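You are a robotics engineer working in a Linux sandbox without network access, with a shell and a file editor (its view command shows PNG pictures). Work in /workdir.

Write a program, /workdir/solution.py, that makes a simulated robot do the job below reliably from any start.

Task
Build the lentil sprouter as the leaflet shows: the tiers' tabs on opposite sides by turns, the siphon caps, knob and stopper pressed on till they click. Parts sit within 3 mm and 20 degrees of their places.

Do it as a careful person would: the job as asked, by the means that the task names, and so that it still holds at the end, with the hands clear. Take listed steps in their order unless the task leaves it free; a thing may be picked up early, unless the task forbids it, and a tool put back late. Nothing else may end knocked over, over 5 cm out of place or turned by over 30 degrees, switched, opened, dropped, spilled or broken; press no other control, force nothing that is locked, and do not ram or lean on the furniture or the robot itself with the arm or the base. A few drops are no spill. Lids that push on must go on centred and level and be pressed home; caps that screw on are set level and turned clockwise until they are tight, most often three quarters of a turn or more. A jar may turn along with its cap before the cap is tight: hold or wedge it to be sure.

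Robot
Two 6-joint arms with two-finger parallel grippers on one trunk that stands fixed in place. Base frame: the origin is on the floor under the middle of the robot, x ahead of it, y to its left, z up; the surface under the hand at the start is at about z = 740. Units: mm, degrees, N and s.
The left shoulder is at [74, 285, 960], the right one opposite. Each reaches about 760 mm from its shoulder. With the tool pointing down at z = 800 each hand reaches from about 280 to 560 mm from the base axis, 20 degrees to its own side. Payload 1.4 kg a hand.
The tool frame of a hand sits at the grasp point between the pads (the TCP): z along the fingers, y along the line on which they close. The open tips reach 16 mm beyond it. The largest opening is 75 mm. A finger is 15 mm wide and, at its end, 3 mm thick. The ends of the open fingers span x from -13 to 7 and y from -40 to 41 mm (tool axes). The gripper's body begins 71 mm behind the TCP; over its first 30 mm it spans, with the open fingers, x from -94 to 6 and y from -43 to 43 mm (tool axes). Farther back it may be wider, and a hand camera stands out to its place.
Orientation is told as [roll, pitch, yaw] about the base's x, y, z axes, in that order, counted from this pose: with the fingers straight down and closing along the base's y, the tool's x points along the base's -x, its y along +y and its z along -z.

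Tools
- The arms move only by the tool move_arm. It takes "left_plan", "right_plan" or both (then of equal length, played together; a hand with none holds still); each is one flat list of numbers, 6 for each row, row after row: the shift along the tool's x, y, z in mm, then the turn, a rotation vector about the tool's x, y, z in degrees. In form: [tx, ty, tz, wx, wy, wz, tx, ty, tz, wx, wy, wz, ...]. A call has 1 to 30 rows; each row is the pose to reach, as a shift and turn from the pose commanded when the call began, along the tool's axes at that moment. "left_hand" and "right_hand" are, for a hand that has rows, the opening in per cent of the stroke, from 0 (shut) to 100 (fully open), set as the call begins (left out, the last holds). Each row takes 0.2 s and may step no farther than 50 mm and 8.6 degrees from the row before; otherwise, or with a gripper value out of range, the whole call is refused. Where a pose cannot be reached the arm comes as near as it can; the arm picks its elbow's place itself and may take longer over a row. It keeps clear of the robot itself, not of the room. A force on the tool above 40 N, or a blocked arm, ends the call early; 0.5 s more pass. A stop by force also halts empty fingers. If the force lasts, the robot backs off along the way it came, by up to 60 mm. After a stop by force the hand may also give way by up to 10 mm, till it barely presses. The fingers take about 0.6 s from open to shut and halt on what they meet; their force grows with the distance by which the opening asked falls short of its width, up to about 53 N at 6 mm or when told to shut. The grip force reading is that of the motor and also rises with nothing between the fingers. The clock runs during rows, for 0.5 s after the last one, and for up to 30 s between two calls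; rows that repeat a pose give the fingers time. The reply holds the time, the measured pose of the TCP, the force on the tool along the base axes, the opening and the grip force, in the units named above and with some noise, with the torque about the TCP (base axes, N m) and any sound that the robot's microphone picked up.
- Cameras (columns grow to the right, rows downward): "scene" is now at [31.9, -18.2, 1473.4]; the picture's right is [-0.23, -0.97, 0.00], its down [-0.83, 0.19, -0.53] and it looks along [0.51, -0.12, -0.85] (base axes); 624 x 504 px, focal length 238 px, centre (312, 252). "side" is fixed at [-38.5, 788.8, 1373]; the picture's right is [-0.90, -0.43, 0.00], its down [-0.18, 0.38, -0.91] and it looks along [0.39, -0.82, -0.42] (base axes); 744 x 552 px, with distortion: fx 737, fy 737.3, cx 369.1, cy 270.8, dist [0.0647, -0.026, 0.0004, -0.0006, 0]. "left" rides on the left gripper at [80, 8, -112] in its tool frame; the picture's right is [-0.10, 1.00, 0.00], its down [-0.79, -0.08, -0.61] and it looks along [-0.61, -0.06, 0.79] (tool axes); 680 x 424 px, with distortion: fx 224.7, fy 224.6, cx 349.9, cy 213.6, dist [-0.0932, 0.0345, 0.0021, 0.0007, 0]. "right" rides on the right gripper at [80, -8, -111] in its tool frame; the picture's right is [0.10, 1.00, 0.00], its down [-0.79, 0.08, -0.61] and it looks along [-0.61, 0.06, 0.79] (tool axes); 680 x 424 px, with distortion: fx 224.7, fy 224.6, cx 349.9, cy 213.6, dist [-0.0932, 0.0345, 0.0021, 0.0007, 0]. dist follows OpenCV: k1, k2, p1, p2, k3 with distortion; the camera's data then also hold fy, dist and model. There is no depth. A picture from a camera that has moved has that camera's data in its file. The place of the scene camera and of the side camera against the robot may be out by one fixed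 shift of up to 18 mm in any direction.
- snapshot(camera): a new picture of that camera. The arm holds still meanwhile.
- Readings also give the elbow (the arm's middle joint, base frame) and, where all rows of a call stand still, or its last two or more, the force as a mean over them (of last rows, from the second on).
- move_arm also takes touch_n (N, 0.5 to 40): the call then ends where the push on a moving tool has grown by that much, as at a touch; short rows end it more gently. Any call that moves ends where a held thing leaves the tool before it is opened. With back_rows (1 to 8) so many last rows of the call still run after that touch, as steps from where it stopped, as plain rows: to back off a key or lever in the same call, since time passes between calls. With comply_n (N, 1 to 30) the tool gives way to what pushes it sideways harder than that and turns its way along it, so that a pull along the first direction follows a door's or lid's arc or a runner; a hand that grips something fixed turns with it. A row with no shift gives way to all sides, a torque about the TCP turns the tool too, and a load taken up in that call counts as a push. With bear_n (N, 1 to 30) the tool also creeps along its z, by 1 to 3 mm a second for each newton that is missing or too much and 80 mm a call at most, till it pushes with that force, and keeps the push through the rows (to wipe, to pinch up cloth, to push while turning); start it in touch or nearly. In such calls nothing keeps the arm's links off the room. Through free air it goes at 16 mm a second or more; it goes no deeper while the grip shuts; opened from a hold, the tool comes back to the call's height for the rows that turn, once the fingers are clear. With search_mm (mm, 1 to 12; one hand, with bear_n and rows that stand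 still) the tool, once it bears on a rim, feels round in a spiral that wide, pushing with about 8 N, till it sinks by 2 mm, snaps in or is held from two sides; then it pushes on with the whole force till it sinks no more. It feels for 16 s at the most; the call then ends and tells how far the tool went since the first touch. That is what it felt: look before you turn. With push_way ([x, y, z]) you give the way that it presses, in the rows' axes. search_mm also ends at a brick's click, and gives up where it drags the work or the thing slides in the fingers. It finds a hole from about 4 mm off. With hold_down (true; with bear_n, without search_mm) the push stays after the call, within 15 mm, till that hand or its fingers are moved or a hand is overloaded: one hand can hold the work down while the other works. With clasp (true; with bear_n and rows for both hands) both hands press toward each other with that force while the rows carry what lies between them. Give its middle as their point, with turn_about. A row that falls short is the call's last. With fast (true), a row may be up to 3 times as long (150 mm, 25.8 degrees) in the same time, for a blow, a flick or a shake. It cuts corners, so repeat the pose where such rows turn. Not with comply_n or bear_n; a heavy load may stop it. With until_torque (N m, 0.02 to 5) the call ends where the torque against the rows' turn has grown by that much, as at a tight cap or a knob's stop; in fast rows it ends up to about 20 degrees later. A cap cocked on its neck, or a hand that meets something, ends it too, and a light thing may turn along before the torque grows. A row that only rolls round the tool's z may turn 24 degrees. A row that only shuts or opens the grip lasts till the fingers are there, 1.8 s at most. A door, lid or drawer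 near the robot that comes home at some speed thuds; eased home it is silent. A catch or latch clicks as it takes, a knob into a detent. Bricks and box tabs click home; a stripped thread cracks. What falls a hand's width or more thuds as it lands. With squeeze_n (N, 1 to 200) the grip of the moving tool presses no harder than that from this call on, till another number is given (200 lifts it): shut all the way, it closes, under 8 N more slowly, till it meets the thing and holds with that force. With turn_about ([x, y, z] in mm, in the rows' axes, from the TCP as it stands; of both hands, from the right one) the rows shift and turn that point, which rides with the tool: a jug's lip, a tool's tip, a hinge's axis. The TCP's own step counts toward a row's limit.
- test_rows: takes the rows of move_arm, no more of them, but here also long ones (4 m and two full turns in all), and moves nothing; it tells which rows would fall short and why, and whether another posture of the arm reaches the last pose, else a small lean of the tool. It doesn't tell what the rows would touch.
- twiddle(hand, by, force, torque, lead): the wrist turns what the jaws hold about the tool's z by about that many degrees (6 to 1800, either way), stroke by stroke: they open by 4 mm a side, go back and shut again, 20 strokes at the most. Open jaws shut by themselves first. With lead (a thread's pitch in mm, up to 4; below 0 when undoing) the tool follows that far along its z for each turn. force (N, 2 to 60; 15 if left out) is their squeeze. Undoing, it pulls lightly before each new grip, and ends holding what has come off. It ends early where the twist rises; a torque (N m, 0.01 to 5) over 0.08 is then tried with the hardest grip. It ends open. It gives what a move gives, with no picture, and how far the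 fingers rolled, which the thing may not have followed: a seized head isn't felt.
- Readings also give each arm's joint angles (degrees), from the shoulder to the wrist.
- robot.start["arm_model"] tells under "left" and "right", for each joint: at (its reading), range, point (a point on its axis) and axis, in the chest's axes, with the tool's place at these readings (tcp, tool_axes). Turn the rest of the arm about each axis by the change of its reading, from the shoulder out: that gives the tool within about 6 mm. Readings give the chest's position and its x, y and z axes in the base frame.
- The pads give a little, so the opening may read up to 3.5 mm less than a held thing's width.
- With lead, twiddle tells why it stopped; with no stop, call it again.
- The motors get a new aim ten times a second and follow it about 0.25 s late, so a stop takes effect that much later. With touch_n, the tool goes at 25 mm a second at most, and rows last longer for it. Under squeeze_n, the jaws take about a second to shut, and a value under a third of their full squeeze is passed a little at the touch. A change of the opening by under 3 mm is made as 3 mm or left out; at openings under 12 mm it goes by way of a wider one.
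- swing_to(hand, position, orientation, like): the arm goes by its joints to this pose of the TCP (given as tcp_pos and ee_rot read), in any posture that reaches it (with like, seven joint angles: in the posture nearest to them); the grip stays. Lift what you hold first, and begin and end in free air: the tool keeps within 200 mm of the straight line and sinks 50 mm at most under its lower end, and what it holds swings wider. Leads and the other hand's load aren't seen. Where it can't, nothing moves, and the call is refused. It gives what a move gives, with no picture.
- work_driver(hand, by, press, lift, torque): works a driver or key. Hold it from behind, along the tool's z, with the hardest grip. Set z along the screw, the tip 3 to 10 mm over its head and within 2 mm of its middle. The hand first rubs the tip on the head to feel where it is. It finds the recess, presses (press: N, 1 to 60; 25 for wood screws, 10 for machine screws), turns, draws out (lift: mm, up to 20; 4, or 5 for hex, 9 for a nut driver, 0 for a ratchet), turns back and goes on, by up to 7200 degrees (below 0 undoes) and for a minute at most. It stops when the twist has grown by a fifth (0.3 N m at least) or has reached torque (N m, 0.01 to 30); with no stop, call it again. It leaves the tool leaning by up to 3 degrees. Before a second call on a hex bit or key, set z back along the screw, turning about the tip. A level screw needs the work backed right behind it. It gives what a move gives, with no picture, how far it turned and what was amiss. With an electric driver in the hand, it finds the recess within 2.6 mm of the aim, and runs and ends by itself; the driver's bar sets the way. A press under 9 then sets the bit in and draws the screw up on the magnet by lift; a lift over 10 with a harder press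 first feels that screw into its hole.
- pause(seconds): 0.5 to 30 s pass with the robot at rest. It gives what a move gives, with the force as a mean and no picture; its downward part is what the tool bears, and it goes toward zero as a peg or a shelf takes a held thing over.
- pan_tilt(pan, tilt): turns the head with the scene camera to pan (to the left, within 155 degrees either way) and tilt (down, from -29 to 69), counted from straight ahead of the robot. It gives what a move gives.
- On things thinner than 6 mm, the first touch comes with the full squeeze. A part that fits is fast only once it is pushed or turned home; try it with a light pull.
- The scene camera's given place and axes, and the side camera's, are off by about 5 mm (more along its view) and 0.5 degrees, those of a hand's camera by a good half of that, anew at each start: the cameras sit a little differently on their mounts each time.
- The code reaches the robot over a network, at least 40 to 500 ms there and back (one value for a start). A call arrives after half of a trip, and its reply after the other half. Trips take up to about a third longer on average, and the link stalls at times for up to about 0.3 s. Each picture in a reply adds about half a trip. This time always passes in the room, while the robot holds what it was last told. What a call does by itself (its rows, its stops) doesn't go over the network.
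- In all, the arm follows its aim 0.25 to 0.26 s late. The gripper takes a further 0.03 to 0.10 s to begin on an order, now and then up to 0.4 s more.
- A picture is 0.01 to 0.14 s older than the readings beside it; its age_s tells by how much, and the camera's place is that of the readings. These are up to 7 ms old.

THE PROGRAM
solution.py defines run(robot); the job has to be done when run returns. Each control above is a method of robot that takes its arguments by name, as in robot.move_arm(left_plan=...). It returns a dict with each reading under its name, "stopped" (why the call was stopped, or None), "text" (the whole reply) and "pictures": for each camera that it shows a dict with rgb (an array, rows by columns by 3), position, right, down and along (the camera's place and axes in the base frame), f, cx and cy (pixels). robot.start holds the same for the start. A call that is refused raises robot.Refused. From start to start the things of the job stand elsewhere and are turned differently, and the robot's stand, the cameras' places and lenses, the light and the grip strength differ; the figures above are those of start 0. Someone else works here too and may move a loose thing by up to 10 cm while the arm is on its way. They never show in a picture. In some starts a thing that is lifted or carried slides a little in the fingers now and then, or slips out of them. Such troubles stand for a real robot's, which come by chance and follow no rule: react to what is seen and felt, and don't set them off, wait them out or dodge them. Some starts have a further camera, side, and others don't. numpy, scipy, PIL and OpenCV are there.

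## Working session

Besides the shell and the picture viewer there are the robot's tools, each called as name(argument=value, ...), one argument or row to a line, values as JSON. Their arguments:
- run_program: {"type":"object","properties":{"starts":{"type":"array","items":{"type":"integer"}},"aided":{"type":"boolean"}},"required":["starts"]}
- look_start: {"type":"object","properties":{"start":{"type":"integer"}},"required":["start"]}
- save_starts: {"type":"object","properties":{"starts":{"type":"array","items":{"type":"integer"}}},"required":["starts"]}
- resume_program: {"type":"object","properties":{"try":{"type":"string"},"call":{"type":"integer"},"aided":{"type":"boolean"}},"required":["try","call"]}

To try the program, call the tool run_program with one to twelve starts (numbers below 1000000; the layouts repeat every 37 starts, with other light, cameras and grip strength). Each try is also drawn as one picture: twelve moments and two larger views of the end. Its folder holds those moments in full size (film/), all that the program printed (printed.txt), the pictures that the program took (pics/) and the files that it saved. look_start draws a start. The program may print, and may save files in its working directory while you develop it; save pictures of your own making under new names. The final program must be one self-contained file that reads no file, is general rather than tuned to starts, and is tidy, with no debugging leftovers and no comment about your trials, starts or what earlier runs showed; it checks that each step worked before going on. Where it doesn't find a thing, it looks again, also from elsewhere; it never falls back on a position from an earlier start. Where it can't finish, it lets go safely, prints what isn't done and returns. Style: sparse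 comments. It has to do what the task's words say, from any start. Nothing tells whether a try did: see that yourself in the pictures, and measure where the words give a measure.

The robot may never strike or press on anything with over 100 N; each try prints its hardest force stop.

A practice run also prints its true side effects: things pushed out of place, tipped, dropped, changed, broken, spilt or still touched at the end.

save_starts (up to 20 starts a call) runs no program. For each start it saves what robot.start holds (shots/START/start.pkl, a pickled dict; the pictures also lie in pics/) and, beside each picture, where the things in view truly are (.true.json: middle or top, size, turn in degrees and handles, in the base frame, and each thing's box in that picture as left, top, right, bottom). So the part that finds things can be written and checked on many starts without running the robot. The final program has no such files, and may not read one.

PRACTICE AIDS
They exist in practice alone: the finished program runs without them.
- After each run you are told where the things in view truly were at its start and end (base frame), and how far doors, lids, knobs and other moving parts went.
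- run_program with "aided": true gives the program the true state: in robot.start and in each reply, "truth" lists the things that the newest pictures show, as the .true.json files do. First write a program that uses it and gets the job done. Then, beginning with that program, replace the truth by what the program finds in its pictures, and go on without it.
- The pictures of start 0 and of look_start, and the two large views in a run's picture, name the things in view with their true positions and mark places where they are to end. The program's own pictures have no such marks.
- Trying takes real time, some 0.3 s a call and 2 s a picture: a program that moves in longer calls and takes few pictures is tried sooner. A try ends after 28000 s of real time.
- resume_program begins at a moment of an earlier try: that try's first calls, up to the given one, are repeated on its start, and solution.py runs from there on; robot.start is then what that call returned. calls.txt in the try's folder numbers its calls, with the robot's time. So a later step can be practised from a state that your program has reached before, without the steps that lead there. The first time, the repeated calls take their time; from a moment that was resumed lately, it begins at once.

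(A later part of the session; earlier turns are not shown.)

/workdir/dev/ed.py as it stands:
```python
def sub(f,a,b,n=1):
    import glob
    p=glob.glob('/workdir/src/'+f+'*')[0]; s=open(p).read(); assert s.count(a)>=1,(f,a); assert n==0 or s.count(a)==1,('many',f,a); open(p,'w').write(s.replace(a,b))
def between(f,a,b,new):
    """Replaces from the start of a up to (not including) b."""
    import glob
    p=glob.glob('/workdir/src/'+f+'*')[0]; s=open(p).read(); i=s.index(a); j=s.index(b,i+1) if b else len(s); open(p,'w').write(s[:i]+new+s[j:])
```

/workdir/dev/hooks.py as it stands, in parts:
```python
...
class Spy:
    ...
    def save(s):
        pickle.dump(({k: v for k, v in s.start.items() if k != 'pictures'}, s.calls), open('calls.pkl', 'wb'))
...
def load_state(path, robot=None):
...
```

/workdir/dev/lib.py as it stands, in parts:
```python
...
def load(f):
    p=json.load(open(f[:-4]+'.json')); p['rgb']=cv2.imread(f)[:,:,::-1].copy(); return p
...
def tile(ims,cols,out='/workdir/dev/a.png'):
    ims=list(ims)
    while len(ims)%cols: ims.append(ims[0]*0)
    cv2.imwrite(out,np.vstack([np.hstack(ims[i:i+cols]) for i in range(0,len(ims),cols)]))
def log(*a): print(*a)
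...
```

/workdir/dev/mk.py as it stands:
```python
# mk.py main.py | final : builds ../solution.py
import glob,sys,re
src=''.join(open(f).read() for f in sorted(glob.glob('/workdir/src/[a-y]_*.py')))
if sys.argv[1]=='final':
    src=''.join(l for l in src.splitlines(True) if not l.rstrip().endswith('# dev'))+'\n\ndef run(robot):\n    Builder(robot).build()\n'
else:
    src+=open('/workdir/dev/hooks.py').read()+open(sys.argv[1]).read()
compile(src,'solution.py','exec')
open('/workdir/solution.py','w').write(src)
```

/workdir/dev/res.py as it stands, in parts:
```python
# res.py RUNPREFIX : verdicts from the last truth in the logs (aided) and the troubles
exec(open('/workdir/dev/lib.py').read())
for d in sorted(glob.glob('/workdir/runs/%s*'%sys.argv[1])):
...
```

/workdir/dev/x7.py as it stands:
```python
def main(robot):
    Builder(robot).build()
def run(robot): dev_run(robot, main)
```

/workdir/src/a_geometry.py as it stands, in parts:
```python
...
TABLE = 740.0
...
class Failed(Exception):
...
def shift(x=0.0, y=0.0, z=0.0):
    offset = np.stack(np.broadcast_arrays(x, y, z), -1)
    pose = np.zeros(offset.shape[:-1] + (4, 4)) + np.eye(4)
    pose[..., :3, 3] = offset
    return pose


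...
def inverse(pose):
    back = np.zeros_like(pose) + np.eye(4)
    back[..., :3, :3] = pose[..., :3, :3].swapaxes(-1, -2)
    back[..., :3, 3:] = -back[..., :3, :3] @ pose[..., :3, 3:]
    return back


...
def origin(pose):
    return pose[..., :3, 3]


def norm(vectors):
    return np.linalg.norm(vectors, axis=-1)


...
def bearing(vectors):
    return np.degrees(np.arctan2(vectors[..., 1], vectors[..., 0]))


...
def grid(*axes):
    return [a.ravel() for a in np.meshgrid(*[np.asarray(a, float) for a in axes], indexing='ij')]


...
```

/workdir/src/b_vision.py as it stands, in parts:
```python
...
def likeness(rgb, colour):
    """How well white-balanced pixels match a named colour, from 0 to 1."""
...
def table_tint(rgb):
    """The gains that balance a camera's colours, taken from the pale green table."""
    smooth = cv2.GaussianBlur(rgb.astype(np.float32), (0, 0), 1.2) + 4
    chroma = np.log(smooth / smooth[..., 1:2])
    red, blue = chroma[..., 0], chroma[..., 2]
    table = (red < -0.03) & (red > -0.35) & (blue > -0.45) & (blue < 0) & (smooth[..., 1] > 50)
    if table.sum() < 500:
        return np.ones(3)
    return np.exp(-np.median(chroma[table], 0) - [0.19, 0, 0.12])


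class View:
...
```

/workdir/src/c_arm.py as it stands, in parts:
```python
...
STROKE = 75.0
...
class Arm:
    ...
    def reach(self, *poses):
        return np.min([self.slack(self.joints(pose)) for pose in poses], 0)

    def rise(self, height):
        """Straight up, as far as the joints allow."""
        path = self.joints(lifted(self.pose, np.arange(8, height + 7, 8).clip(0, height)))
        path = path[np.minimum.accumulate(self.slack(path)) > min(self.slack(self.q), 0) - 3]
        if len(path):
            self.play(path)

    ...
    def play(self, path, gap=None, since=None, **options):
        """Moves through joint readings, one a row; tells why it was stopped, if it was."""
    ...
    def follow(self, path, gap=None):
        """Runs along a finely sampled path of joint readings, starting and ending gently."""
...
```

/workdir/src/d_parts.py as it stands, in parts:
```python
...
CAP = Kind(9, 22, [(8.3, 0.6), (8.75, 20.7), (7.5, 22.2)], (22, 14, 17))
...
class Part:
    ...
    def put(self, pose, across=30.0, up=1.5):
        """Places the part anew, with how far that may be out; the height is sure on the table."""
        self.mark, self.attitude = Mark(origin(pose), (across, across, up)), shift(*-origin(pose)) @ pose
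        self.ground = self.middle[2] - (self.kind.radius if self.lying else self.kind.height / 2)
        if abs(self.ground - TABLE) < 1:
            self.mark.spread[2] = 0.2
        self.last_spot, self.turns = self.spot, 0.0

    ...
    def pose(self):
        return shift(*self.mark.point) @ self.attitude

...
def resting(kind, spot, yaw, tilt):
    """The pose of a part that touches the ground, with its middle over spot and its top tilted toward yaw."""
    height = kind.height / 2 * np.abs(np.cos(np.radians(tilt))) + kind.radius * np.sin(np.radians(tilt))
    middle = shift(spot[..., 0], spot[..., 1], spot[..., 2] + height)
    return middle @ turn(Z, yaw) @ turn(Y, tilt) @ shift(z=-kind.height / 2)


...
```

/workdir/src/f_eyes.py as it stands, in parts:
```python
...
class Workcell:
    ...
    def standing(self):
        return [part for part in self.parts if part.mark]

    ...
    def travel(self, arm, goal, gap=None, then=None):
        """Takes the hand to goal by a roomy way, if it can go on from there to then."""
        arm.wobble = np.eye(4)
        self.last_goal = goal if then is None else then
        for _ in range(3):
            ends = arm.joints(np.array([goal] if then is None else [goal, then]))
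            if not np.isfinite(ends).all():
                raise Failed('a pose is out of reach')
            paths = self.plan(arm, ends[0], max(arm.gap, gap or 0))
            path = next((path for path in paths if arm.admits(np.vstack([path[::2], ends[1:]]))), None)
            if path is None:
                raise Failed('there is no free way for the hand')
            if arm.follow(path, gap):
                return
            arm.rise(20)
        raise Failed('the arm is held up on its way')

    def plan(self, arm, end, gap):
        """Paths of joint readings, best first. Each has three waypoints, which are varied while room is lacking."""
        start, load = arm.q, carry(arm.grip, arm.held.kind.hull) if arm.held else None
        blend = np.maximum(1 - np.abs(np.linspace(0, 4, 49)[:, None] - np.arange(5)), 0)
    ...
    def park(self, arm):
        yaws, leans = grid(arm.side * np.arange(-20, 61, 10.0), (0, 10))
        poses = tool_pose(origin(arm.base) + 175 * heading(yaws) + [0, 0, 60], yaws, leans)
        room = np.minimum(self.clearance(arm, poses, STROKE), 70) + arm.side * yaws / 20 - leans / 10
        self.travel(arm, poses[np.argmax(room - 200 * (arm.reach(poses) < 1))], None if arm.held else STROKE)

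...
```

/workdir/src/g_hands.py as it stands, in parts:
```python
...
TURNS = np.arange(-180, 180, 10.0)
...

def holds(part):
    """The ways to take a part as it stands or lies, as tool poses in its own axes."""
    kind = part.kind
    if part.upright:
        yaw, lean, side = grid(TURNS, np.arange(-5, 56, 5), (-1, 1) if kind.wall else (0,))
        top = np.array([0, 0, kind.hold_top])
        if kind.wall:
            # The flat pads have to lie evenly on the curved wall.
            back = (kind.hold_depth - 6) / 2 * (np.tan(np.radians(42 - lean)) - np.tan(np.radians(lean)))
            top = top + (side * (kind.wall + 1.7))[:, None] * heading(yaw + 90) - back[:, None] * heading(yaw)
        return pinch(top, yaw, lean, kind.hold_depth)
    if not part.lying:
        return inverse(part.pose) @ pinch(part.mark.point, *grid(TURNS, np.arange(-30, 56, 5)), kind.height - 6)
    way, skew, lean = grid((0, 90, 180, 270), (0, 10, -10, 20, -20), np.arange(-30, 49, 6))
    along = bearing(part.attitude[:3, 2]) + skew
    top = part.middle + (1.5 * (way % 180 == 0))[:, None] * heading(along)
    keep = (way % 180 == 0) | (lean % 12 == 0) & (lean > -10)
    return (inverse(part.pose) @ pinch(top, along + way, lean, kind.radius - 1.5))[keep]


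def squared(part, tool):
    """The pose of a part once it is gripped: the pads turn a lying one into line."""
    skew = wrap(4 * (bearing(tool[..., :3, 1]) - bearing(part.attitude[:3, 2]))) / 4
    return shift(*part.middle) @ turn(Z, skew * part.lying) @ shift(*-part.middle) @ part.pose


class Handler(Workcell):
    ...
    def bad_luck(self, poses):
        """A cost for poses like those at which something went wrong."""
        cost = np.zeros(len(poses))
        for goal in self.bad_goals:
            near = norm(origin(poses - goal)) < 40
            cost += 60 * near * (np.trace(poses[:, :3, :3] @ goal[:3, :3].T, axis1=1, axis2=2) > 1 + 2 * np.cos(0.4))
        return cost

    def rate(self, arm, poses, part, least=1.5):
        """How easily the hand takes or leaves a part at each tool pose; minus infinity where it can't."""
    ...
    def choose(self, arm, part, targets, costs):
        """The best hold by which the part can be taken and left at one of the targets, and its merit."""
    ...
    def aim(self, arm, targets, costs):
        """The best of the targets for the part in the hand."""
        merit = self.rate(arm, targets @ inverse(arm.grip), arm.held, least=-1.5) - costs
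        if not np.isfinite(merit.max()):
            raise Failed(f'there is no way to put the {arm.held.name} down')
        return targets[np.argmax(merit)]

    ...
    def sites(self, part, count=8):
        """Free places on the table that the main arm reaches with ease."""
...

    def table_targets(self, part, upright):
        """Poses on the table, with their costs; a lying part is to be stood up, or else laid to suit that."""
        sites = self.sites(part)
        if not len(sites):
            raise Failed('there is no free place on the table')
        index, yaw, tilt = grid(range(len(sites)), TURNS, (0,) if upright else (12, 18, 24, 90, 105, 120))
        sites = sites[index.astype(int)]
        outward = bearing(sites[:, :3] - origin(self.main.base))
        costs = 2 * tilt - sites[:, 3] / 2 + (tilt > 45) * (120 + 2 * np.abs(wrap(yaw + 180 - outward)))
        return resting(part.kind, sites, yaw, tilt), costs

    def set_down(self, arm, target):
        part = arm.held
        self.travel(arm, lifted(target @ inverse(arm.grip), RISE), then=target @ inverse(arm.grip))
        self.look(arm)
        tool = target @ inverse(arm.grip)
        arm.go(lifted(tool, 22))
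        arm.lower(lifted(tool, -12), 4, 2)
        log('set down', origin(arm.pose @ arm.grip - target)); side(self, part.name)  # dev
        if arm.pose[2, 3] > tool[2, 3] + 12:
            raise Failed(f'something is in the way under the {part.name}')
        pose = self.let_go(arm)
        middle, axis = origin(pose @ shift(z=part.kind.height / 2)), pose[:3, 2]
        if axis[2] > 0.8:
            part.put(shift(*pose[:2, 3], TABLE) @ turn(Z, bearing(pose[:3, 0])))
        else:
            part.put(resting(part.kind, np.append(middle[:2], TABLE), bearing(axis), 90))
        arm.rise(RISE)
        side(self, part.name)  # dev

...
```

```bash
cd /workdir/dev; cat lib.py; cat > tb.py <<'E'
exec(open('/workdir/dev/lib.py').read())
import json
from PIL import Image
def pic(path):
    d=json.load(open(path.replace('.png','.json'))); d['rgb']=np.array(Image.open(path).convert('RGB')); return d
p=pic('/workdir/runs/040_start53/pics/000_scene.png')
t=table_tint(p['rgb']); v=View(p,t); print(t)
m=likeness(v.smooth,'table')
Image.fromarray(np.hstack([p['rgb'],np.repeat((m*255).astype(np.uint8)[...,None],3,-1)])).save('tmp.png')
for name,(x,y) in dict(table=(230,230),wall=(350,60),wall2=(560,330),plate=(250,400),floor=(500,470),arm=(500,120),w3=(100,60)).items():
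    print(name,p['rgb'][y-3:y+3,x-3:x+3].mean((0,1)),m[y-3:y+3,x-3:x+3].mean())
E
python tb.py
```

```text
import glob,os,pickle,sys
for f in sorted(glob.glob('/workdir/src/[a-y]_*.py')): exec(compile(open(f).read(),f,'exec'))
np.set_printoptions(precision=2,suppress=True,linewidth=200)
import json
def load(f):
    p=json.load(open(f[:-4]+'.json')); p['rgb']=cv2.imread(f)[:,:,::-1].copy(); return p
def show(v,pts=(),box=None,sc=3,gain=150,rot=True,txt=''):
    im=np.clip(v.rgb[:,:,::-1]*gain,0,255).astype('uint8'); im=cv2.resize(im,None,fx=sc,fy=sc,interpolation=cv2.INTER_CUBIC)
    for k,c in enumerate(pts):
        c=np.asarray(c)
        if len(c)==0: continue
        if c.shape[-1]==3: c=v.pixels(c)
        for p in (c+0.5)*sc: cv2.circle(im,(int(p[0]),int(p[1])),1,[(255,255,0),(255,0,255),(0,255,255),(255,255,255)][k%4],-1 if sc>2 else 1)
    if box is not None:
        u,w,h=box; im=cv2.getRectSubPix(im,(int(w*sc),int(h*sc)),(float(np.clip(u[0],0,680)*sc),float(np.clip(u[1],0,424)*sc)))
    im=im[::-1,::-1].copy() if rot else im
    cv2.putText(im,txt,(3,14),0,.5,(255,255,255)); return im
def tile(ims,cols,out='/workdir/dev/a.png'):
    ims=list(ims)
    while len(ims)%cols: ims.append(ims[0]*0)
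    cv2.imwrite(out,np.vstack([np.hstack(ims[i:i+cols]) for i in range(0,len(ims),cols)]))
def log(*a): print(*a)
def true_feet(things):
    out={}
    for t in things:
        n=t['name']; c=np.array(t['centre'],float); c[2]=t['foot_top_z'][0]
        k=[k for k in ('green','yellow','orange spr','bowl','sprouter lid','siphon','knob','stopper') if k in n]
        if not k: continue
        k={'orange spr':'orange','sprouter lid':'lid','siphon':'cap'}.get(k[-1],k[-1])
        if 'tier' in n: c-=10*heading(t['yaw'])
        out.setdefault(k,[]).append((c,t['yaw'],t['tilt']))
    return out
_log=log
exec(open('/workdir/dev/hooks.py').read()); log=_log
def quiet():
    global log; log=lambda *a:None
def vw(cell,f,gap=75):
    arm=[a for a in cell.arms if f.endswith(a.name+'.png')][0]
    v=View(load(f),arm.tint); v.arm,v.q,v.gap=arm,arm.read_joints(v.pose@inverse(arm.mount)),gap; v.pose=arm.camera(v.q,arm.errors); return v
def state_view(path):
    """The state and the hand picture taken last before it."""
    c=load_state(glob.glob('/workdir/runs/'+path+'*')[0]); arm=c.main; d=os.path.dirname(glob.glob('/workdir/runs/'+path+'*')[0])
    best=min(sorted(glob.glob(d+'/pics/*_%s.json'%arm.name)),key=lambda g:norm(np.array(json.load(open(g))['position'])-origin(arm.read@arm.mount)))
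    v=vw(c,best[:-5]+'.png',arm.gap); v.pose=arm.pose@from_twist(arm.errors[12:])@arm.mount; v.file=best
    return c,arm,v
def pic_at(run,call):
    """The picture file of a snapshot call (1-based, as in the log)."""
    d=sorted(glob.glob('/workdir/runs/%s*'%run))[0]; st,calls=pickle.load(open(d+'/calls.pkl','rb'))
    first=int(open(d+'/out.txt').readline().split()[0]); n,kw,r=calls[call-1-(first if first>3 else 0)]; cam=kw['camera']; p=np.array(r['pictures'][cam]['position'])
    fs=[g for g in sorted(glob.glob(d+'/pics/*_%s.json'%cam)) if norm(np.array(json.load(open(g))['position'])-p)<0.06 and int(os.path.basename(g)[:3])>=call]
    return fs[0][:-5]+'.png'
def crops(run,calls,box=(330,215,200,150),sc=3,cols=2):
    ims=[]
    for k in calls:
        f=pic_at(run,k); im=cv2.getRectSubPix(cv2.imread(f),box[2:],box[:2])[::-1,::-1]; im=cv2.resize(im,None,fx=sc,fy=sc,interpolation=cv2.INTER_CUBIC)
        cv2.putText(im,'%d %s'%(k,os.path.basename(f)),(3,14),0,.5,(255,255,255)); ims.append(im)
    tile(ims,cols)
[0.95 1.   0.98]
table [110.64 139.81 124.08] 1.0
wall [111.56 111.92  98.19] 0.14605704
wall2 [91.14 89.31 78.47] 0.0
plate [61.86 66.94 71.03] 0.10040498
floor [85.58 82.5  72.39] 0.0
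arm [129.5  137.61 137.64] 1.0
w3 [155.03 156.56 141.89] 0.2926689
```

View /workdir/dev/tmp.png

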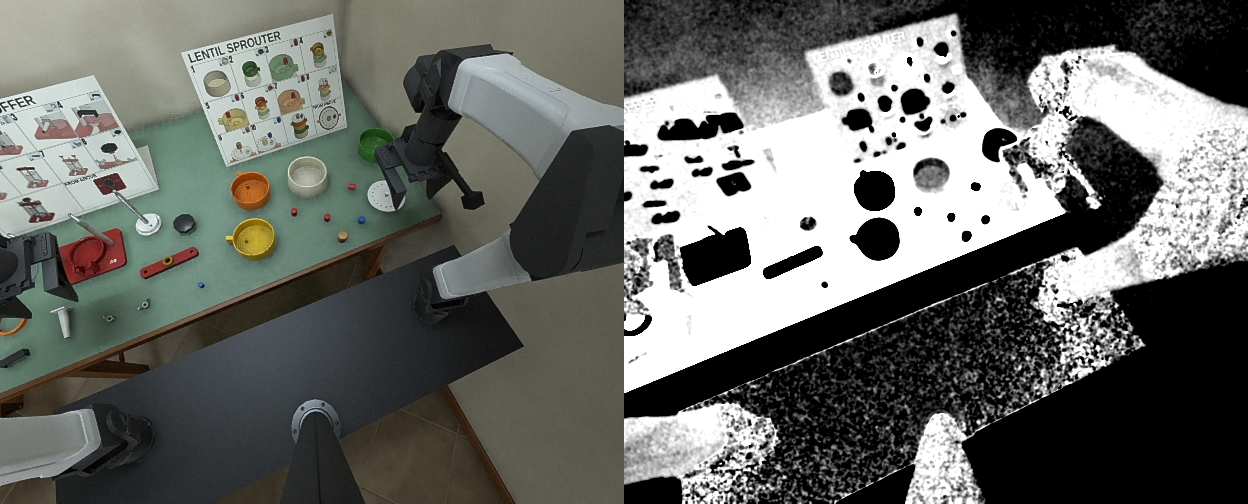

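```bash
cd /workdir/dev; cat > tb2.py <<'E'
exec(open('/workdir/dev/lib.py').read())
def new_tint(rgb):
    smooth = cv2.GaussianBlur(rgb.astype(np.float32), (0, 0), 1.5) + 4
    chroma = np.log(smooth / smooth[..., 1:2])[smooth[..., 1] > 50]
    bins = np.arange(-0.45, 0.105, 0.01)
    counts = ndimage.gaussian_filter(np.histogram2d(chroma[:, 0], chroma[:, 2], (bins, bins))[0], 1.5)
    red, blue = np.nonzero((counts == ndimage.maximum_filter(counts, 5)) & (counts > 15))
    best = np.argmax(np.log(counts[red, blue]) - 15 * (bins[red] + bins[blue]))
    table = norm(chroma[:, ::2] - (bins[red[best]], bins[blue[best]])) < 0.07
    return np.exp(-np.median(chroma[table], 0) - [0.19, 0, 0.12]), sorted([(round(float(np.log(counts[r,b]) - 15 * (bins[r] + bins[b])),1), round(bins[r],2),round(bins[b],2),int(counts[r,b])) for r,b in zip(red,blue)])[::-1][:3]
files={}
for f in glob.glob('/workdir/shots/*/pics/000_*.png')+glob.glob('/workdir/shots/*/pics/*.png')+glob.glob('/workdir/runs/0[34][089]_*/pics/000_*.png'):
    if 'side' in f or '039' in f: continue
    s=int(f.split('/')[-3].split('start')[-1]); files[s,f.split('_')[-1][:-4]]=f
R=[]
for (s,c),f in sorted(files.items()):
    rgb=cv2.imread(f)[:,:,::-1]
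    a=np.log(table_tint(rgb))[::2]; b,pk=new_tint(rgb); b=np.log(b)[::2]
    R.append(np.r_[a,b])
    if norm(a-b)>0.025 or (len(pk)>1 and pk[0][0]-pk[1][0]<1.5): print(s,c,a,b,[tuple(float(x) for x in p) for p in pk])
R=np.array(R); print(len(R)); np.set_printoptions(precision=3); print(np.percentile(R,[0,2,50,98,100],axis=0))
E
python tb2.py
```

```text
6 right [0.   0.02] [0.04 0.03] [(13.1, -0.24, -0.15, 1409.0), (11.1, -0.01, -0.15, 5873.0), (9.2, 0.09, -0.25, 930.0)]
34 scene [-0.    0.02] [0.02 0.03] [(12.8, -0.22, -0.16, 1154.0), (10.2, 0.02, -0.13, 5037.0), (8.2, -0.03, -0.05, 1139.0)]
48 scene [-0.06  0.07] [-0.    0.09] [(13.0, -0.2, -0.21, 958.0), (10.4, 0.05, -0.2, 3430.0), (8.9, -0.01, -0.1, 1342.0)]
53 scene [-0.05 -0.02] [0.05 0.  ] [(12.9, -0.25, -0.13, 1399.0), (9.8, 0.01, -0.13, 3000.0), (8.7, -0.05, -0.03, 1811.0)]
180
[[-0.158 -0.03  -0.17  -0.028]
 [-0.136  0.006 -0.138  0.007]
 [-0.068  0.088 -0.067  0.088]
 [ 0.003  0.166  0.016  0.165]
 [ 0.057  0.178  0.065  0.178]]
```

```bash
cd /workdir/runs; grep -l STOPPED 0[2-4]*/out.txt | tr '\n' ' '; echo; grep -h -E "STOPPED|leant" 0[34]*/out.txt | grep -v "^ *[0-9]* *[0-9.]* *play.*stopped in" | cut -c1-60,150-330 | head -20; grep -n "JOINT_" ../src/a_geometry.py; grep -E "choose|TROUBLE|DONE|set down|grip |confirm|MOVED|pushed|poke" 040_start50/out.txt | cut -c1-130 | sed -n 1,200p | awk 'NR<60 || NR%6==0'
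```

```text
027_start4/out.txt 029_start8/out.txt 031_start12/out.txt 031_start19/out.txt 032_start21/out.txt 040_start53/out.txt 040_start54/out.txt 
472  627.7 STOPPED stopped in row 1 (right hand): the force d pose is now the measured one
337  576.1 STOPPED stopped in row 8 (right hand): the held t
311  574.2 STOPPED stopped in row 15 (right hand): the held 
  2    4.6 STOPPED stopped in row 12 (right hand): the arm w
  3    6.2   play right 3 {} -> [ 182.2 -421.  1024.4] err [rearm leant on something, up to 9 N', 'stops so far: 1']
  5    8.4 STOPPED stopped in row 3 (right hand): the arm wa
  6    9.7   play right 1 {} -> [ 174.8 -417.9 1026.6] err [ut of reach, approached as far as the arm can: row 1 (row 1: joint 4 at its end (1 is at the shoulder); short by 8.0 mm and 0.0 degrees)', 'the right forearm leant on something, up 
  8   12.0 STOPPED stopped in row 3 (right hand): the arm wa
  9   13.7   play right 1 {} -> [ 167.1 -412.9 1023.5] err [ut of reach, approached as far as the arm can: row 1 (row 1: joint 4 at its end (1 is at the shoulder); short by 9.0 mm and 0.0 degrees)', 'the right forearm leant on something, up 
223  405.8 STOPPED stopped in row 12 (right hand): the held 
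109:JOINT_LOW = np.array([-148, -88, 26, -88, 15, -118])
110:JOINT_HIGH = np.array([173, 118, 175, 88, 165, 118])
 23   39.1 DONE finding the parts
 26   53.2 DONE placing the bowl
 32   62.0 choose left green tier 26 merit 236 of 451, cost 0 lean 50 [-26.47  72.09  48.22   9.46  80.78 -11.22] [ -2.32  45.9   
 46   77.6 grip green tier [-0.85  1.01 -0.34  0.17  0.16 -0.06]
 53   91.8     MOVED [('bowl', array([-32.58, -25.77,  -0.98]))] GONE [] of 3
 55   93.6     MOVED [('bowl', array([-32.65, -25.64,  -0.91]))] GONE [] of 3
 69  118.8 poke [0. 0. 0.] [-0.26 -0.48 -4.8 ]
 74  128.3 DONE stacking the green tier
 80  137.0   confirm siphon cap 0.12 [0.42 0.03 0.05] 6.123233995736766e-17 6.123233995736766e-17
 80  137.0 choose left siphon cap 62 merit 232 of 450, cost -3 lean 48 [-40.54  31.42 129.68  -1.92  46.12 -65.27] [ 13.54  36.84 
 91  157.6 grip siphon cap [ 0.58 -0.   -0.67 -0.03 -0.13  0.07]
101  177.2 set down [-1.8   1.13 -1.74]
110  197.5   confirm siphon cap 0.12 [-0.07  0.22 -0.  ] 1.0 1.0
110  197.5 choose left siphon cap 67 merit 247 of 374, cost 0 lean 20 [ 31.36  28.21 122.15  15.3   75.07 -49.25] [-19.29  45.51  
118  208.2 grip siphon cap [-0.03  0.   -0.31 -0.08 -0.09  0.06]
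130  229.9 poke [0. 0. 0.] [ -0.29   1.12 -21.06]
130  229.9 pushed True [ -0.29   1.12 -21.06]
132  234.0 DONE pressing a cap into the green tier
138  243.2   confirm siphon cap 0.34 [-0.1   0.11  0.11] 1.0 1.0
138  243.2 choose left siphon cap 30 merit 230 of 485, cost -41 lean -5 [-34.64  62.    60.45  57.73  86.08  72.98] [ 32.45  45.55
147  253.8 grip siphon cap [-0.67 -1.72 -0.2  -0.28  0.32 -0.06]
157  276.8 set down [ 0.38 -0.31  0.62]
163  288.6 choose left yellow tier 219 merit 254 of 469, cost 0 lean 15 [ -6.67  15.27 137.6   18.21 102.91  54.63] [-12.36  51.31
172  301.6 grip yellow tier [ 0.04  0.    0.7   0.01 -0.2  -0.16]
180  313.3 poke [0. 0. 0.] [ 0.78  0.36 -5.18]
187  321.5 DONE stacking the yellow tier
193  331.5   confirm siphon cap 0.05 [ 0.36  0.28 -0.3 ] 6.123233995736766e-17 6.123233995736766e-17
193  331.5 choose left siphon cap 20 merit 221 of 136, cost 277 lean -12 [-33.89  74.65  38.42  61.28  79.99 109.93] [-30.88  33.8
204  355.0 grip siphon cap [-1.12 -0.03  0.76 -0.14 -0.09 -0.1 ]
214  377.6 set down [-0.17  0.18 -0.29]
222  391.9   confirm siphon cap 0.07 [-0.24  0.06  0.04] 6.123233995736766e-17 6.123233995736766e-17
222  391.9 choose left siphon cap 43 merit 228 of 148, cost 272 lean 24 [-23.48  17.49 141.51  23.13 114.75  94.75] [-12.63  20.01
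230  407.0 grip siphon cap [-0.41 -1.11  0.   -0.02  0.39 -0.08]
237  417.6 set down [-0.01 -0.   -0.72]
246  438.8   confirm siphon cap 0.09 [-0.09  0.06  0.06] 6.123233995736766e-17 6.123233995736766e-17
246  438.8 choose left siphon cap 61 merit 232 of 152, cost 272 lean -6 [-19.99  31.13 121.95  31.92  90.87  -3.56] [-20.1   31.04
254  454.9 grip siphon cap [-0.24 -0.04 -0.86 -0.21  0.27 -0.03]
261  465.5 set down [-0.91  0.43 -1.21]
270  482.6   confirm siphon cap 0.10 [-0.06  0.02  0.06] 6.123233995736766e-17 6.123233995736766e-17
270  482.6 choose left siphon cap 60 merit 232 of 152, cost 272 lean -6 [-20.01  30.99 122.21  31.73  90.95  -3.41] [-20.25  31.05
279  499.8 grip siphon cap [-0.19  0.    0.45  0.01 -0.21  0.03]
286  510.3 set down [ 0.31  0.07 -0.41]
294  524.1   confirm siphon cap 0.07 [-0.09  0.06  0.05] 6.123233995736766e-17 6.123233995736766e-17
294  524.1 choose left siphon cap 61 merit 232 of 152, cost 272 lean -6 [-20.    30.92 122.2   31.83  90.84  -3.58] [-20.12  30.92
302  540.8 grip siphon cap [ 0.44 -0.02  0.34 -0.11  0.23 -0.05]
309  550.9 set down [-0.14  0.64 -0.6 ]
317  564.9   confirm siphon cap 0.09 [-0.12  0.1   0.06] 6.123233995736766e-17 6.123233995736766e-17
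317  564.9 choose left siphon cap 61 merit 232 of 152, cost 272 lean -6 [-19.79  30.79 122.41  31.72  90.79  -3.37] [-20.12  30.88
325  581.6 grip siphon cap [-0.42  0.06  0.77  0.29 -0.05  0.08]
332  592.0 set down [-0.28  0.78 -0.91]
340  605.7   confirm siphon cap 0.09 [-0.12  0.02  0.04] 6.123233995736766e-17 6.123233995736766e-17
340  605.7 choose left siphon cap 61 merit 232 of 152, cost 272 lean -6 [-19.94  30.86 122.36  31.69  90.8   -3.47] [-20.15  30.9 
348  622.3 grip siphon cap [-0.85 -0.01 -0.52 -0.05 -0.2   0.29]
355  633.0 set down [-0.42 -0.17 -1.04]
357  636.5 TROUBLE the siphon cap does not click on 
364  649.0   confirm siphon cap 0.09 [-0.01  0.04  0.03] 6.123233995736766e-17 6.123233995736766e-17
364  649.0 choose left siphon cap 61 merit 228 of 148, cost 272 lean 24 [-12.9   19.26 138.55  23.86 114.47  94.11] [-12.82  19.54
372  665.6 grip siphon cap [-0.17 -0.87  0.    0.04 -0.03 -0.24]
379  675.6 set down [-0.01  0.36 -0.52]
388  696.9   confirm siphon cap 0.10 [-0.04  0.1   0.04] 6.123233995736766e-17 6.123233995736766e-17
420  761.7 grip siphon cap [-0.77 -0.22  0.    0.3  -0.24  0.07]
460  840.7   confirm siphon cap 0.10 [-0.02 -0.01  0.04] 6.123233995736766e-17 6.123233995736766e-17
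492  906.2 grip siphon cap [ 0.52 -0.38  0.    0.28  0.06 -0.28]
526  969.3 TROUBLE the siphon cap does not click on 
559 1035.4 choose left siphon cap 59 merit 228 of 148, cost 272 lean 12 [-19.23  18.4  139.22  21.41  78.62 -92.77] [-18.95  18.13
600 1116.5 set down [-0.3   0.69 -0.98]
632 1178.4 choose left siphon cap 60 merit 228 of 148, cost 272 lean 12 [-18.95  18.24 139.42  21.26  78.67 -92.52] [-19.05  18.02
672 1258.6 set down [ 0.6   0.17 -1.  ]
705 1322.0   confirm siphon cap 0.08 [-0.09  0.1   0.04] 6.123233995736766e-17 6.123233995736766e-17
739 1388.5 grip siphon cap [-0.82 -0.53  0.   -0.1   0.03  0.28]
780 1466.0   confirm siphon cap 0.12 [-0.08  0.15  0.01] 6.123233995736766e-17 6.123233995736766e-17
813 1531.5 grip siphon cap [ 0.79  0.2   0.    0.1  -0.12 -0.1 ]
853 1609.0   confirm siphon cap 0.13 [-0.01  0.15  0.02] 6.123233995736766e-17 6.123233995736766e-17
878 1658.2 choose left siphon cap 59 merit 212 of 122, cost 274 lean 36 [ -35.35   24.83  133.32   32.26   56.46 -112.18] [ -33.56
918 1742.0 set down [0.39 3.1  0.03]
951 1795.1 DONE pressing a cap into the yellow tier
987 1859.3 choose left siphon cap 155 merit 252 of 376, cost 0 lean 15 [ 26.78  31.98 115.08  17.29  86.57 -15.36] [-19.8   47.9  
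1027 1916.7 grip lid [ 1.49 -0.52  1.56  0.04 -0.54  0.47]
1070 1980.8 poke [0. 0. 0.] [  1.04  -0.5  -12.46]
1107 2033.7 poke [0. 0. 0.] [ 1.3  -0.15 -7.52]
```

```bash
cd /workdir/dev; ls ../runs/040_start50/*.pkl | xargs -n1 basename | tr '\n' ' '; grep -n "def resting" -A12 ../src/d_parts.py; cat > ll.py <<'E'
exec(open('/workdir/dev/lib.py').read())
import time
c=load_state(glob.glob('/workdir/runs/040_start50/state_187*')[0]); arm=c.main
for p in c.standing(): print(p.name,p.middle,p.lying,p.built)
cap=[p for p in c.caps if p.lying and not p.built][0]
print(origin(arm.base)); s=c.sites(cap,20); print(np.c_[s,norm((s[:,:3]-origin(arm.base))[:,:2])])
for k in range(3):
    T,costs=c.table_targets(cap,False)
    ways=holds(cap); pick=c.rate(arm,cap.pose@ways,cap)
    up=T[:,2,2]>0.8
    P=(c.rate(arm,T[up][:,None]@ways,cap)-costs[up][:,None]).max(0)
    lean=-np.degrees(np.arcsin((cap.pose@ways)[:,2,0]))
    print('picks',np.isfinite(pick).sum(),'placeable',np.isfinite(P).sum(),'both',np.isfinite(P+pick).sum(), 'leans placeable',np.unique(lean[np.isfinite(P)].round()), 'best',P.max())
    m,h=c.choose(arm,cap,T,costs)
    arm.held,arm.grip=cap,inverse(cap.pose@h)@squared(cap,cap.pose@h); cap.mark=None
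    t=c.aim(arm,T,costs); arm.held=None
    mid=origin(t@shift(z=11)); print('->',mid,t[2,2],bearing(t[:3,2]))
    if t[2,2]>0.8: break
    cap.put(resting(CAP,np.append(mid[:2],TABLE),bearing(t[:3,2]),90))
E
python ll.py
```

```text
calls.pkl state_023_done1.pkl state_026_done2.pkl state_064_over_green.pkl state_074_done3.pkl state_1002_over_cap.pkl state_1015_done8.pkl state_1031_over_lid.pkl state_1044_done9.pkl state_1064_over_knob.pkl state_1083_done10.pkl state_1102_over_stopper.pkl state_1121_done11.pkl state_123_over_cap.pkl state_132_done4.pkl state_176_over_yellow.pkl state_187_done5.pkl state_939_over_cap.pkl state_951_done6.pkl state_968_over_orange.pkl state_981_done7.pkl 119:def resting(kind, spot, yaw, tilt):
120-    """The pose of a part that touches the ground, with its middle over spot and its top tilted toward yaw."""
121-    height = kind.height / 2 * np.abs(np.cos(np.radians(tilt))) + kind.radius * np.sin(np.radians(tilt))
122-    middle = shift(spot[..., 0], spot[..., 1], spot[..., 2] + height)
123-    return middle @ turn(Z, yaw) @ turn(Y, tilt) @ shift(z=-kind.height / 2)
124-
125-
126-def scores(view, part, feet, ground):
127-    """For places on a ground of some colour: how well the view shows the part there, and how much of it."""
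128-    kind, eye = part.kind, origin(view.pose)
129-    away = feet - eye
130-    ring = heading(bearing(away)[:, None] + np.arange(15, 360, 30))
131-    far = np.cos(np.radians(np.arange(15, 360, 30))) > 0
bowl [508.53 149.46 765.17] False True
green tier [509.22 148.51 804.79] False True
yellow tier [508.7  147.42 841.06] False True
orange tier [437.65 289.59 761.03] False False
lid [576.56 -61.99 745.59] False False
siphon cap [565.39  46.26 749.25] True False
siphon cap [525.39 131.01 804.82] False True
siphon cap [390.63 464.29 750.99] False False
knob [385.54   9.12 753.79] False False
stopper [339.62  96.27 751.62] False False
[ 60. 300. 960.]
[[372.   174.   740.    60.2  336.48]
 [300.   210.   740.    58.77 256.32]
 [264.   174.   740.    52.2  239.77]
 [354.   390.   740.    50.66 307.47]
 [336.   516.   740.    48.62 350.47]
 [462.   552.   740.    45.69 474.46]
 [390.   534.   740.    31.72 404.54]
 [408.    84.   740.    30.11 409.59]
 [444.   426.   740.    29.64 404.14]
 [498.   588.   740.    29.11 524.2 ]
 [462.   498.   740.    27.47 448.12]
 [318.   156.   740.    25.84 295.47]
 [318.   264.   740.    25.14 260.5 ]
 [354.   228.   740.    24.11 302.69]
 [336.   462.   740.    23.01 320.03]
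 [408.   138.   740.    20.89 383.86]
 [390.   426.   740.    19.22 353.24]
 [408.   210.   740.    17.78 359.45]
 [336.   336.   740.    15.44 278.34]
 [408.   372.   740.    15.01 355.37]]
picks 22 placeable 38 both 0 leans placeable [-30. -24. -18. -12.  30.  36.  42.  48.] best 221.10531719765072
choose left siphon cap 22 merit 211 of 126, cost 277 lean -12 [-33.61  71.42  44.85  57.43  80.16 114.35] [-31.09  33.75 119.71  37.38  91.21  -3.42]
-> [264. 174. 749.] 6.123233995736766e-17 150.0
picks 42 placeable 38 both 0 leans placeable [-30. -24. -18. -12.  30.  36.  42.  48.] best 221.10531719765072
choose left siphon cap 42 merit 228 of 148, cost 272 lean 12 [-32.74  15.56 143.46  19.37 102.95  84.74] [-21.41  18.35 139.34  21.08 102.84  86.11]
-> [300. 210. 749.] 6.123233995736766e-17 160.0
picks 60 placeable 38 both 0 leans placeable [-30. -24. -18. -12.  30.  36.  42.  48.] best 221.10531719765072
choose left siphon cap 60 merit 232 of 152, cost 272 lean -6 [-20.17  31.12 121.93  31.89  90.87  -2.59] [-20.17  31.12 121.93  31.89  90.87  -2.59]
-> [300. 210. 749.] 6.123233995736766e-17 160.0
```

```bash
cd /workdir/dev; sed -n 55,118p ../src/d_parts.py; python - <<'E'
from ed import *
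between('g','    def table_targets(self, part, upright):','    def set_down(','''    def table_targets(self, part, upright):
        """Poses on the table, with their costs; a lying part is to be stood up, or else laid where that can be done."""
        sites, kind = self.sites(part), part.kind
        if not len(sites):
            raise Failed('there is no free place on the table')
        index, yaw = grid(range(len(sites)), TURNS)
        sites = sites[index.astype(int)]

        def tilted(*tilts):
            poses = [resting(kind, sites, yaw, tilt) for tilt in tilts]
            return np.concatenate(poses), np.concatenate([2 * tilt - sites[:, 3] / 2 for tilt in tilts])

        if upright:
            return tilted(0)
        (stands, stand_costs), (lays, lay_costs) = tilted(12, 18, 24), tilted(90, 105, 120)
        laid = Part(part.name, kind, part.colour)
        laid.put(lays[0])
        ways = holds(laid, (0,))
        later = (self.rate(self.main, stands[:, None] @ ways, part) - stand_costs[:, None]).max(0)
        later = later + self.rate(self.main, lays[:len(sites), None] @ ways, part)
        lay_costs += np.tile(570 - np.maximum(later.max(1), self.random.uniform(0, 100, len(sites))), 3)
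        return np.concatenate([stands, lays]), np.append(stand_costs, lay_costs)

''')
sub('g','def holds(part):','def holds(part, skews=(0, 10, -10, 20, -20)):')
sub('g','grid((0, 90, 180, 270), (0, 10, -10, 20, -20), np.arange(-30, 49, 6))','grid((0, 90, 180, 270), skews, np.arange(-30, 49, 6))')
E
sed -i 's/^    T,costs=c.table_targets(cap,False)/    t0=time.time(); T,costs=c.table_targets(cap,False); print("time",time.time()-t0, np.sort(costs[864:])[[0,10,30,100]])/' ll.py; python ll.py | tail -14
```

```text
    @property
    def spot(self):
        return np.append(self.middle[:2], self.ground)

    @property
    def yaw(self):
        return bearing(self.attitude[:3, 0])

    def turned(self, yaw):
        return self.attitude @ turn(Z, yaw - self.yaw)

    @property
    def upright(self):
        return self.attitude[2, 2] > 0.9

    @property
    def lying(self):
        return abs(self.attitude[2, 2]) < 0.9

    @property
    def flipped(self):
        return self.pose @ shift(z=self.kind.height) @ turn(X, 180)

    @property
    def on_table(self):
        return self.ground < TABLE + 4

    def body(self):
        return carry(self.pose, self.kind.body if self.on_table else self.kind.nested_body)

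    def distance(self, points):
        """From points to the part, which is taken as a few rings and upright or lying cylinders."""
        kind = self.kind
        x, y, z = np.moveaxis((points - self.mark.point) @ self.attitude[:3, :3], -1, 0)

        def solid(across, top):
            beyond = np.maximum(z - top, -z)
            return np.where((across > 0) | (beyond > 0), np.hypot(np.maximum(across, 0), np.maximum(beyond, 0)),
                            np.maximum(across, beyond))

        out = np.hypot(x, y)
        pieces = [solid(out - kind.radius, max(kind.floor - 7, 1) if kind.wall else kind.height)]
        if kind.wall:
            pieces.append(solid(np.maximum(out - kind.radius, kind.wall - out), kind.height))
        if kind is TIER and self.turn_known:
            pieces += [solid(np.maximum(np.abs(x - 65) - 10, np.abs(y) - 6), 40), solid(np.hypot(x - 24, y) - 5, 29)]
        elif kind is TIER:
            pieces.append(solid(out - 75, 40))
        elif kind is LID:
            pieces.append(solid(np.hypot(x - 34, y) - 11, 21) if self.turn_known else solid(out - 47, 21))
            pieces.append(solid(out - 5, 24))
        return np.min(pieces, 0)


def fit_part(view, part, pose, spread, reaches=(6, 4, 2.5, 2.5)):
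    """The lid is measured by its vents where enough of them show; all else by its outline."""
    if part.kind is LID and part.turn_known:
        fit = SpotFit(view, pose, VENTS, spread)
        if fit.quality > 0.8:
            return fit
    shape = part.kind.body if part.on_table or not part.mark else part.kind.nested_body
    return Fit(view, [carry(pose, shape)], part.colour, spread, reaches, 160 if part.kind.big else 48)


 [336.   462.   740.    23.01 320.03]
 [408.   138.   740.    20.89 383.86]
 [390.   426.   740.    19.22 353.24]
 [408.   210.   740.    17.78 359.45]
 [336.   336.   740.    15.44 278.34]
 [408.   372.   740.    15.01 355.37]]
time 7.4341559410095215 [307.77 307.77 315.02 341.05]
picks 22 placeable 38 both 0 leans placeable [-30. -24. -18. -12.  30.  36.  42.  48.] best 221.10531719765072
choose left siphon cap 22 merit 227 of 111, cost 308 lean 48 [-36.07  62.85  66.15  25.87  47.95 -59.17] [ -5.59  25.64 142.87 -15.27 132.64  51.77]
-> [372. 174. 749.] 6.123233995736766e-17 -70.0
time 7.475003957748413 [307.77 307.77 315.02 341.05]
picks 82 placeable 38 both 14 leans placeable [-30. -24. -18. -12.  30.  36.  42.  48.] best 221.10531719765072
choose left siphon cap 82 merit 231 of 452, cost -6 lean -30 [-34.67  60.93  75.95  67.21  74.26  29.35] [ -5.85  24.51 142.71 -14.2  132.53  51.46]
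-> [372.   174.   752.63] 0.9781476007338057 -70.0
```

```bash
cd /workdir/dev; python - <<'E'
from ed import *
between('g','''        (stands, stand_costs), (lays, lay_costs)''','    def set_down(','''        (stands, stand_costs), (lays, lay_costs) = tilted(12, 18, 24), tilted(90, 105, 120)
        laid = Part(part.name, kind, part.colour)
        laid.put(lays[0])
        ways = holds(laid, (0,))
        ease = self.rate(self.main, tilted(24)[0][:, None] @ ways, part).max(0)
        ease = ease[ease > 0] + self.rate(self.main, tilted(90)[0][:, None] @ ways[ease > 0], part)
        lay_costs += np.tile(570 - np.maximum(ease.max(1, initial=0), self.random.uniform(0, 100, len(sites))), 3)
        return np.concatenate([stands, lays]), np.append(stand_costs, lay_costs)

''')
sub('b','''    smooth = cv2.GaussianBlur(rgb.astype(np.float32), (0, 0), 1.2) + 4
    chroma = np.log(smooth / smooth[..., 1:2])
    red, blue = chroma[..., 0], chroma[..., 2]
    table = (red < -0.03) & (red > -0.35) & (blue > -0.45) & (blue < 0) & (smooth[..., 1] > 50)
    if table.sum() < 500:
        return np.ones(3)
    return np.exp(-np.median(chroma[table], 0) - [0.19, 0, 0.12])
''','''    smooth = cv2.GaussianBlur(rgb.astype(np.float32), (0, 0), 1.5) + 4
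    chroma = np.log(smooth / smooth[..., 1:2])[smooth[..., 1] > 50]
    bins = np.arange(-0.45, 0.105, 0.01)
    counts = ndimage.gaussian_filter(np.histogram2d(chroma[:, 0], chroma[:, 2], (bins, bins))[0], 1.5)
    peaks = (counts == ndimage.maximum_filter(counts, 5)) & (counts > 15)
    if not peaks.any():
        return np.ones(3)
    colours = bins[np.argwhere(peaks)]
    table = colours[np.argmax(np.log(counts[peaks]) - 15 * colours.sum(1))]
    return np.exp(-np.median(chroma[norm(chroma[:, ::2] - table) < 0.07], 0) - [0.19, 0, 0.12])
''')
sub('b','''"""The gains that balance a camera's colours, taken from the pale green table."""''','''"""The gains that balance a camera's colours, taken from the table: the greenest of the common pale colours."""''')
sub('f','''            if arm.follow(path, gap):
                return
            arm.rise(20)
''','''            if arm.follow(path, gap):
                return
            blocked = arm.reply['stopped'] or arm.leaning
            reached = np.argmin(norm(path - arm.q))
            arm.play(path[np.maximum(reached - np.arange(1, 9), 0)])
            if blocked:
                break
''')
sub('f','''        self.travel(arm, poses[np.argmax(room - 200 * (arm.reach(poses) < 1))], None if arm.held else STROKE)''','''        merit = room - 200 * (arm.reach(poses) < 1) - self.bad_luck(poses)
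        self.travel(arm, poses[np.argmax(merit)], None if arm.held else STROKE)''')
E
python ll.py | tail -8; python tb2.py | tail -7
```

```text
time 2.3217735290527344 [313.15 313.15 317.15 341.56]
picks 22 placeable 38 both 0 leans placeable [-30. -24. -18. -12.  30.  36.  42.  48.] best 221.10531719765072
choose left siphon cap 22 merit 227 of 106, cost 313 lean 48 [-36.07  62.85  66.15  25.87  47.95 -59.17] [ -5.59  25.64 142.87 -15.27 132.64  51.77]
-> [372. 174. 749.] 6.123233995736766e-17 -70.0
time 2.379472017288208 [313.15 313.15 317.15 341.56]
picks 82 placeable 38 both 14 leans placeable [-30. -24. -18. -12.  30.  36.  42.  48.] best 221.10531719765072
choose left siphon cap 82 merit 231 of 452, cost -6 lean -30 [-34.67  60.93  75.95  67.21  74.26  29.35] [ -5.85  24.51 142.71 -14.2  132.53  51.46]
-> [372.   174.   752.63] 0.9781476007338057 -70.0
180
[[-0.17  -0.028 -0.17  -0.028]
 [-0.138  0.007 -0.138  0.007]
 [-0.067  0.088 -0.067  0.088]
 [ 0.016  0.165  0.016  0.165]
 [ 0.065  0.178  0.065  0.178]]
```

```bash
cd /workdir/dev; python mk.py x7.py
```

```text
(no output)
```

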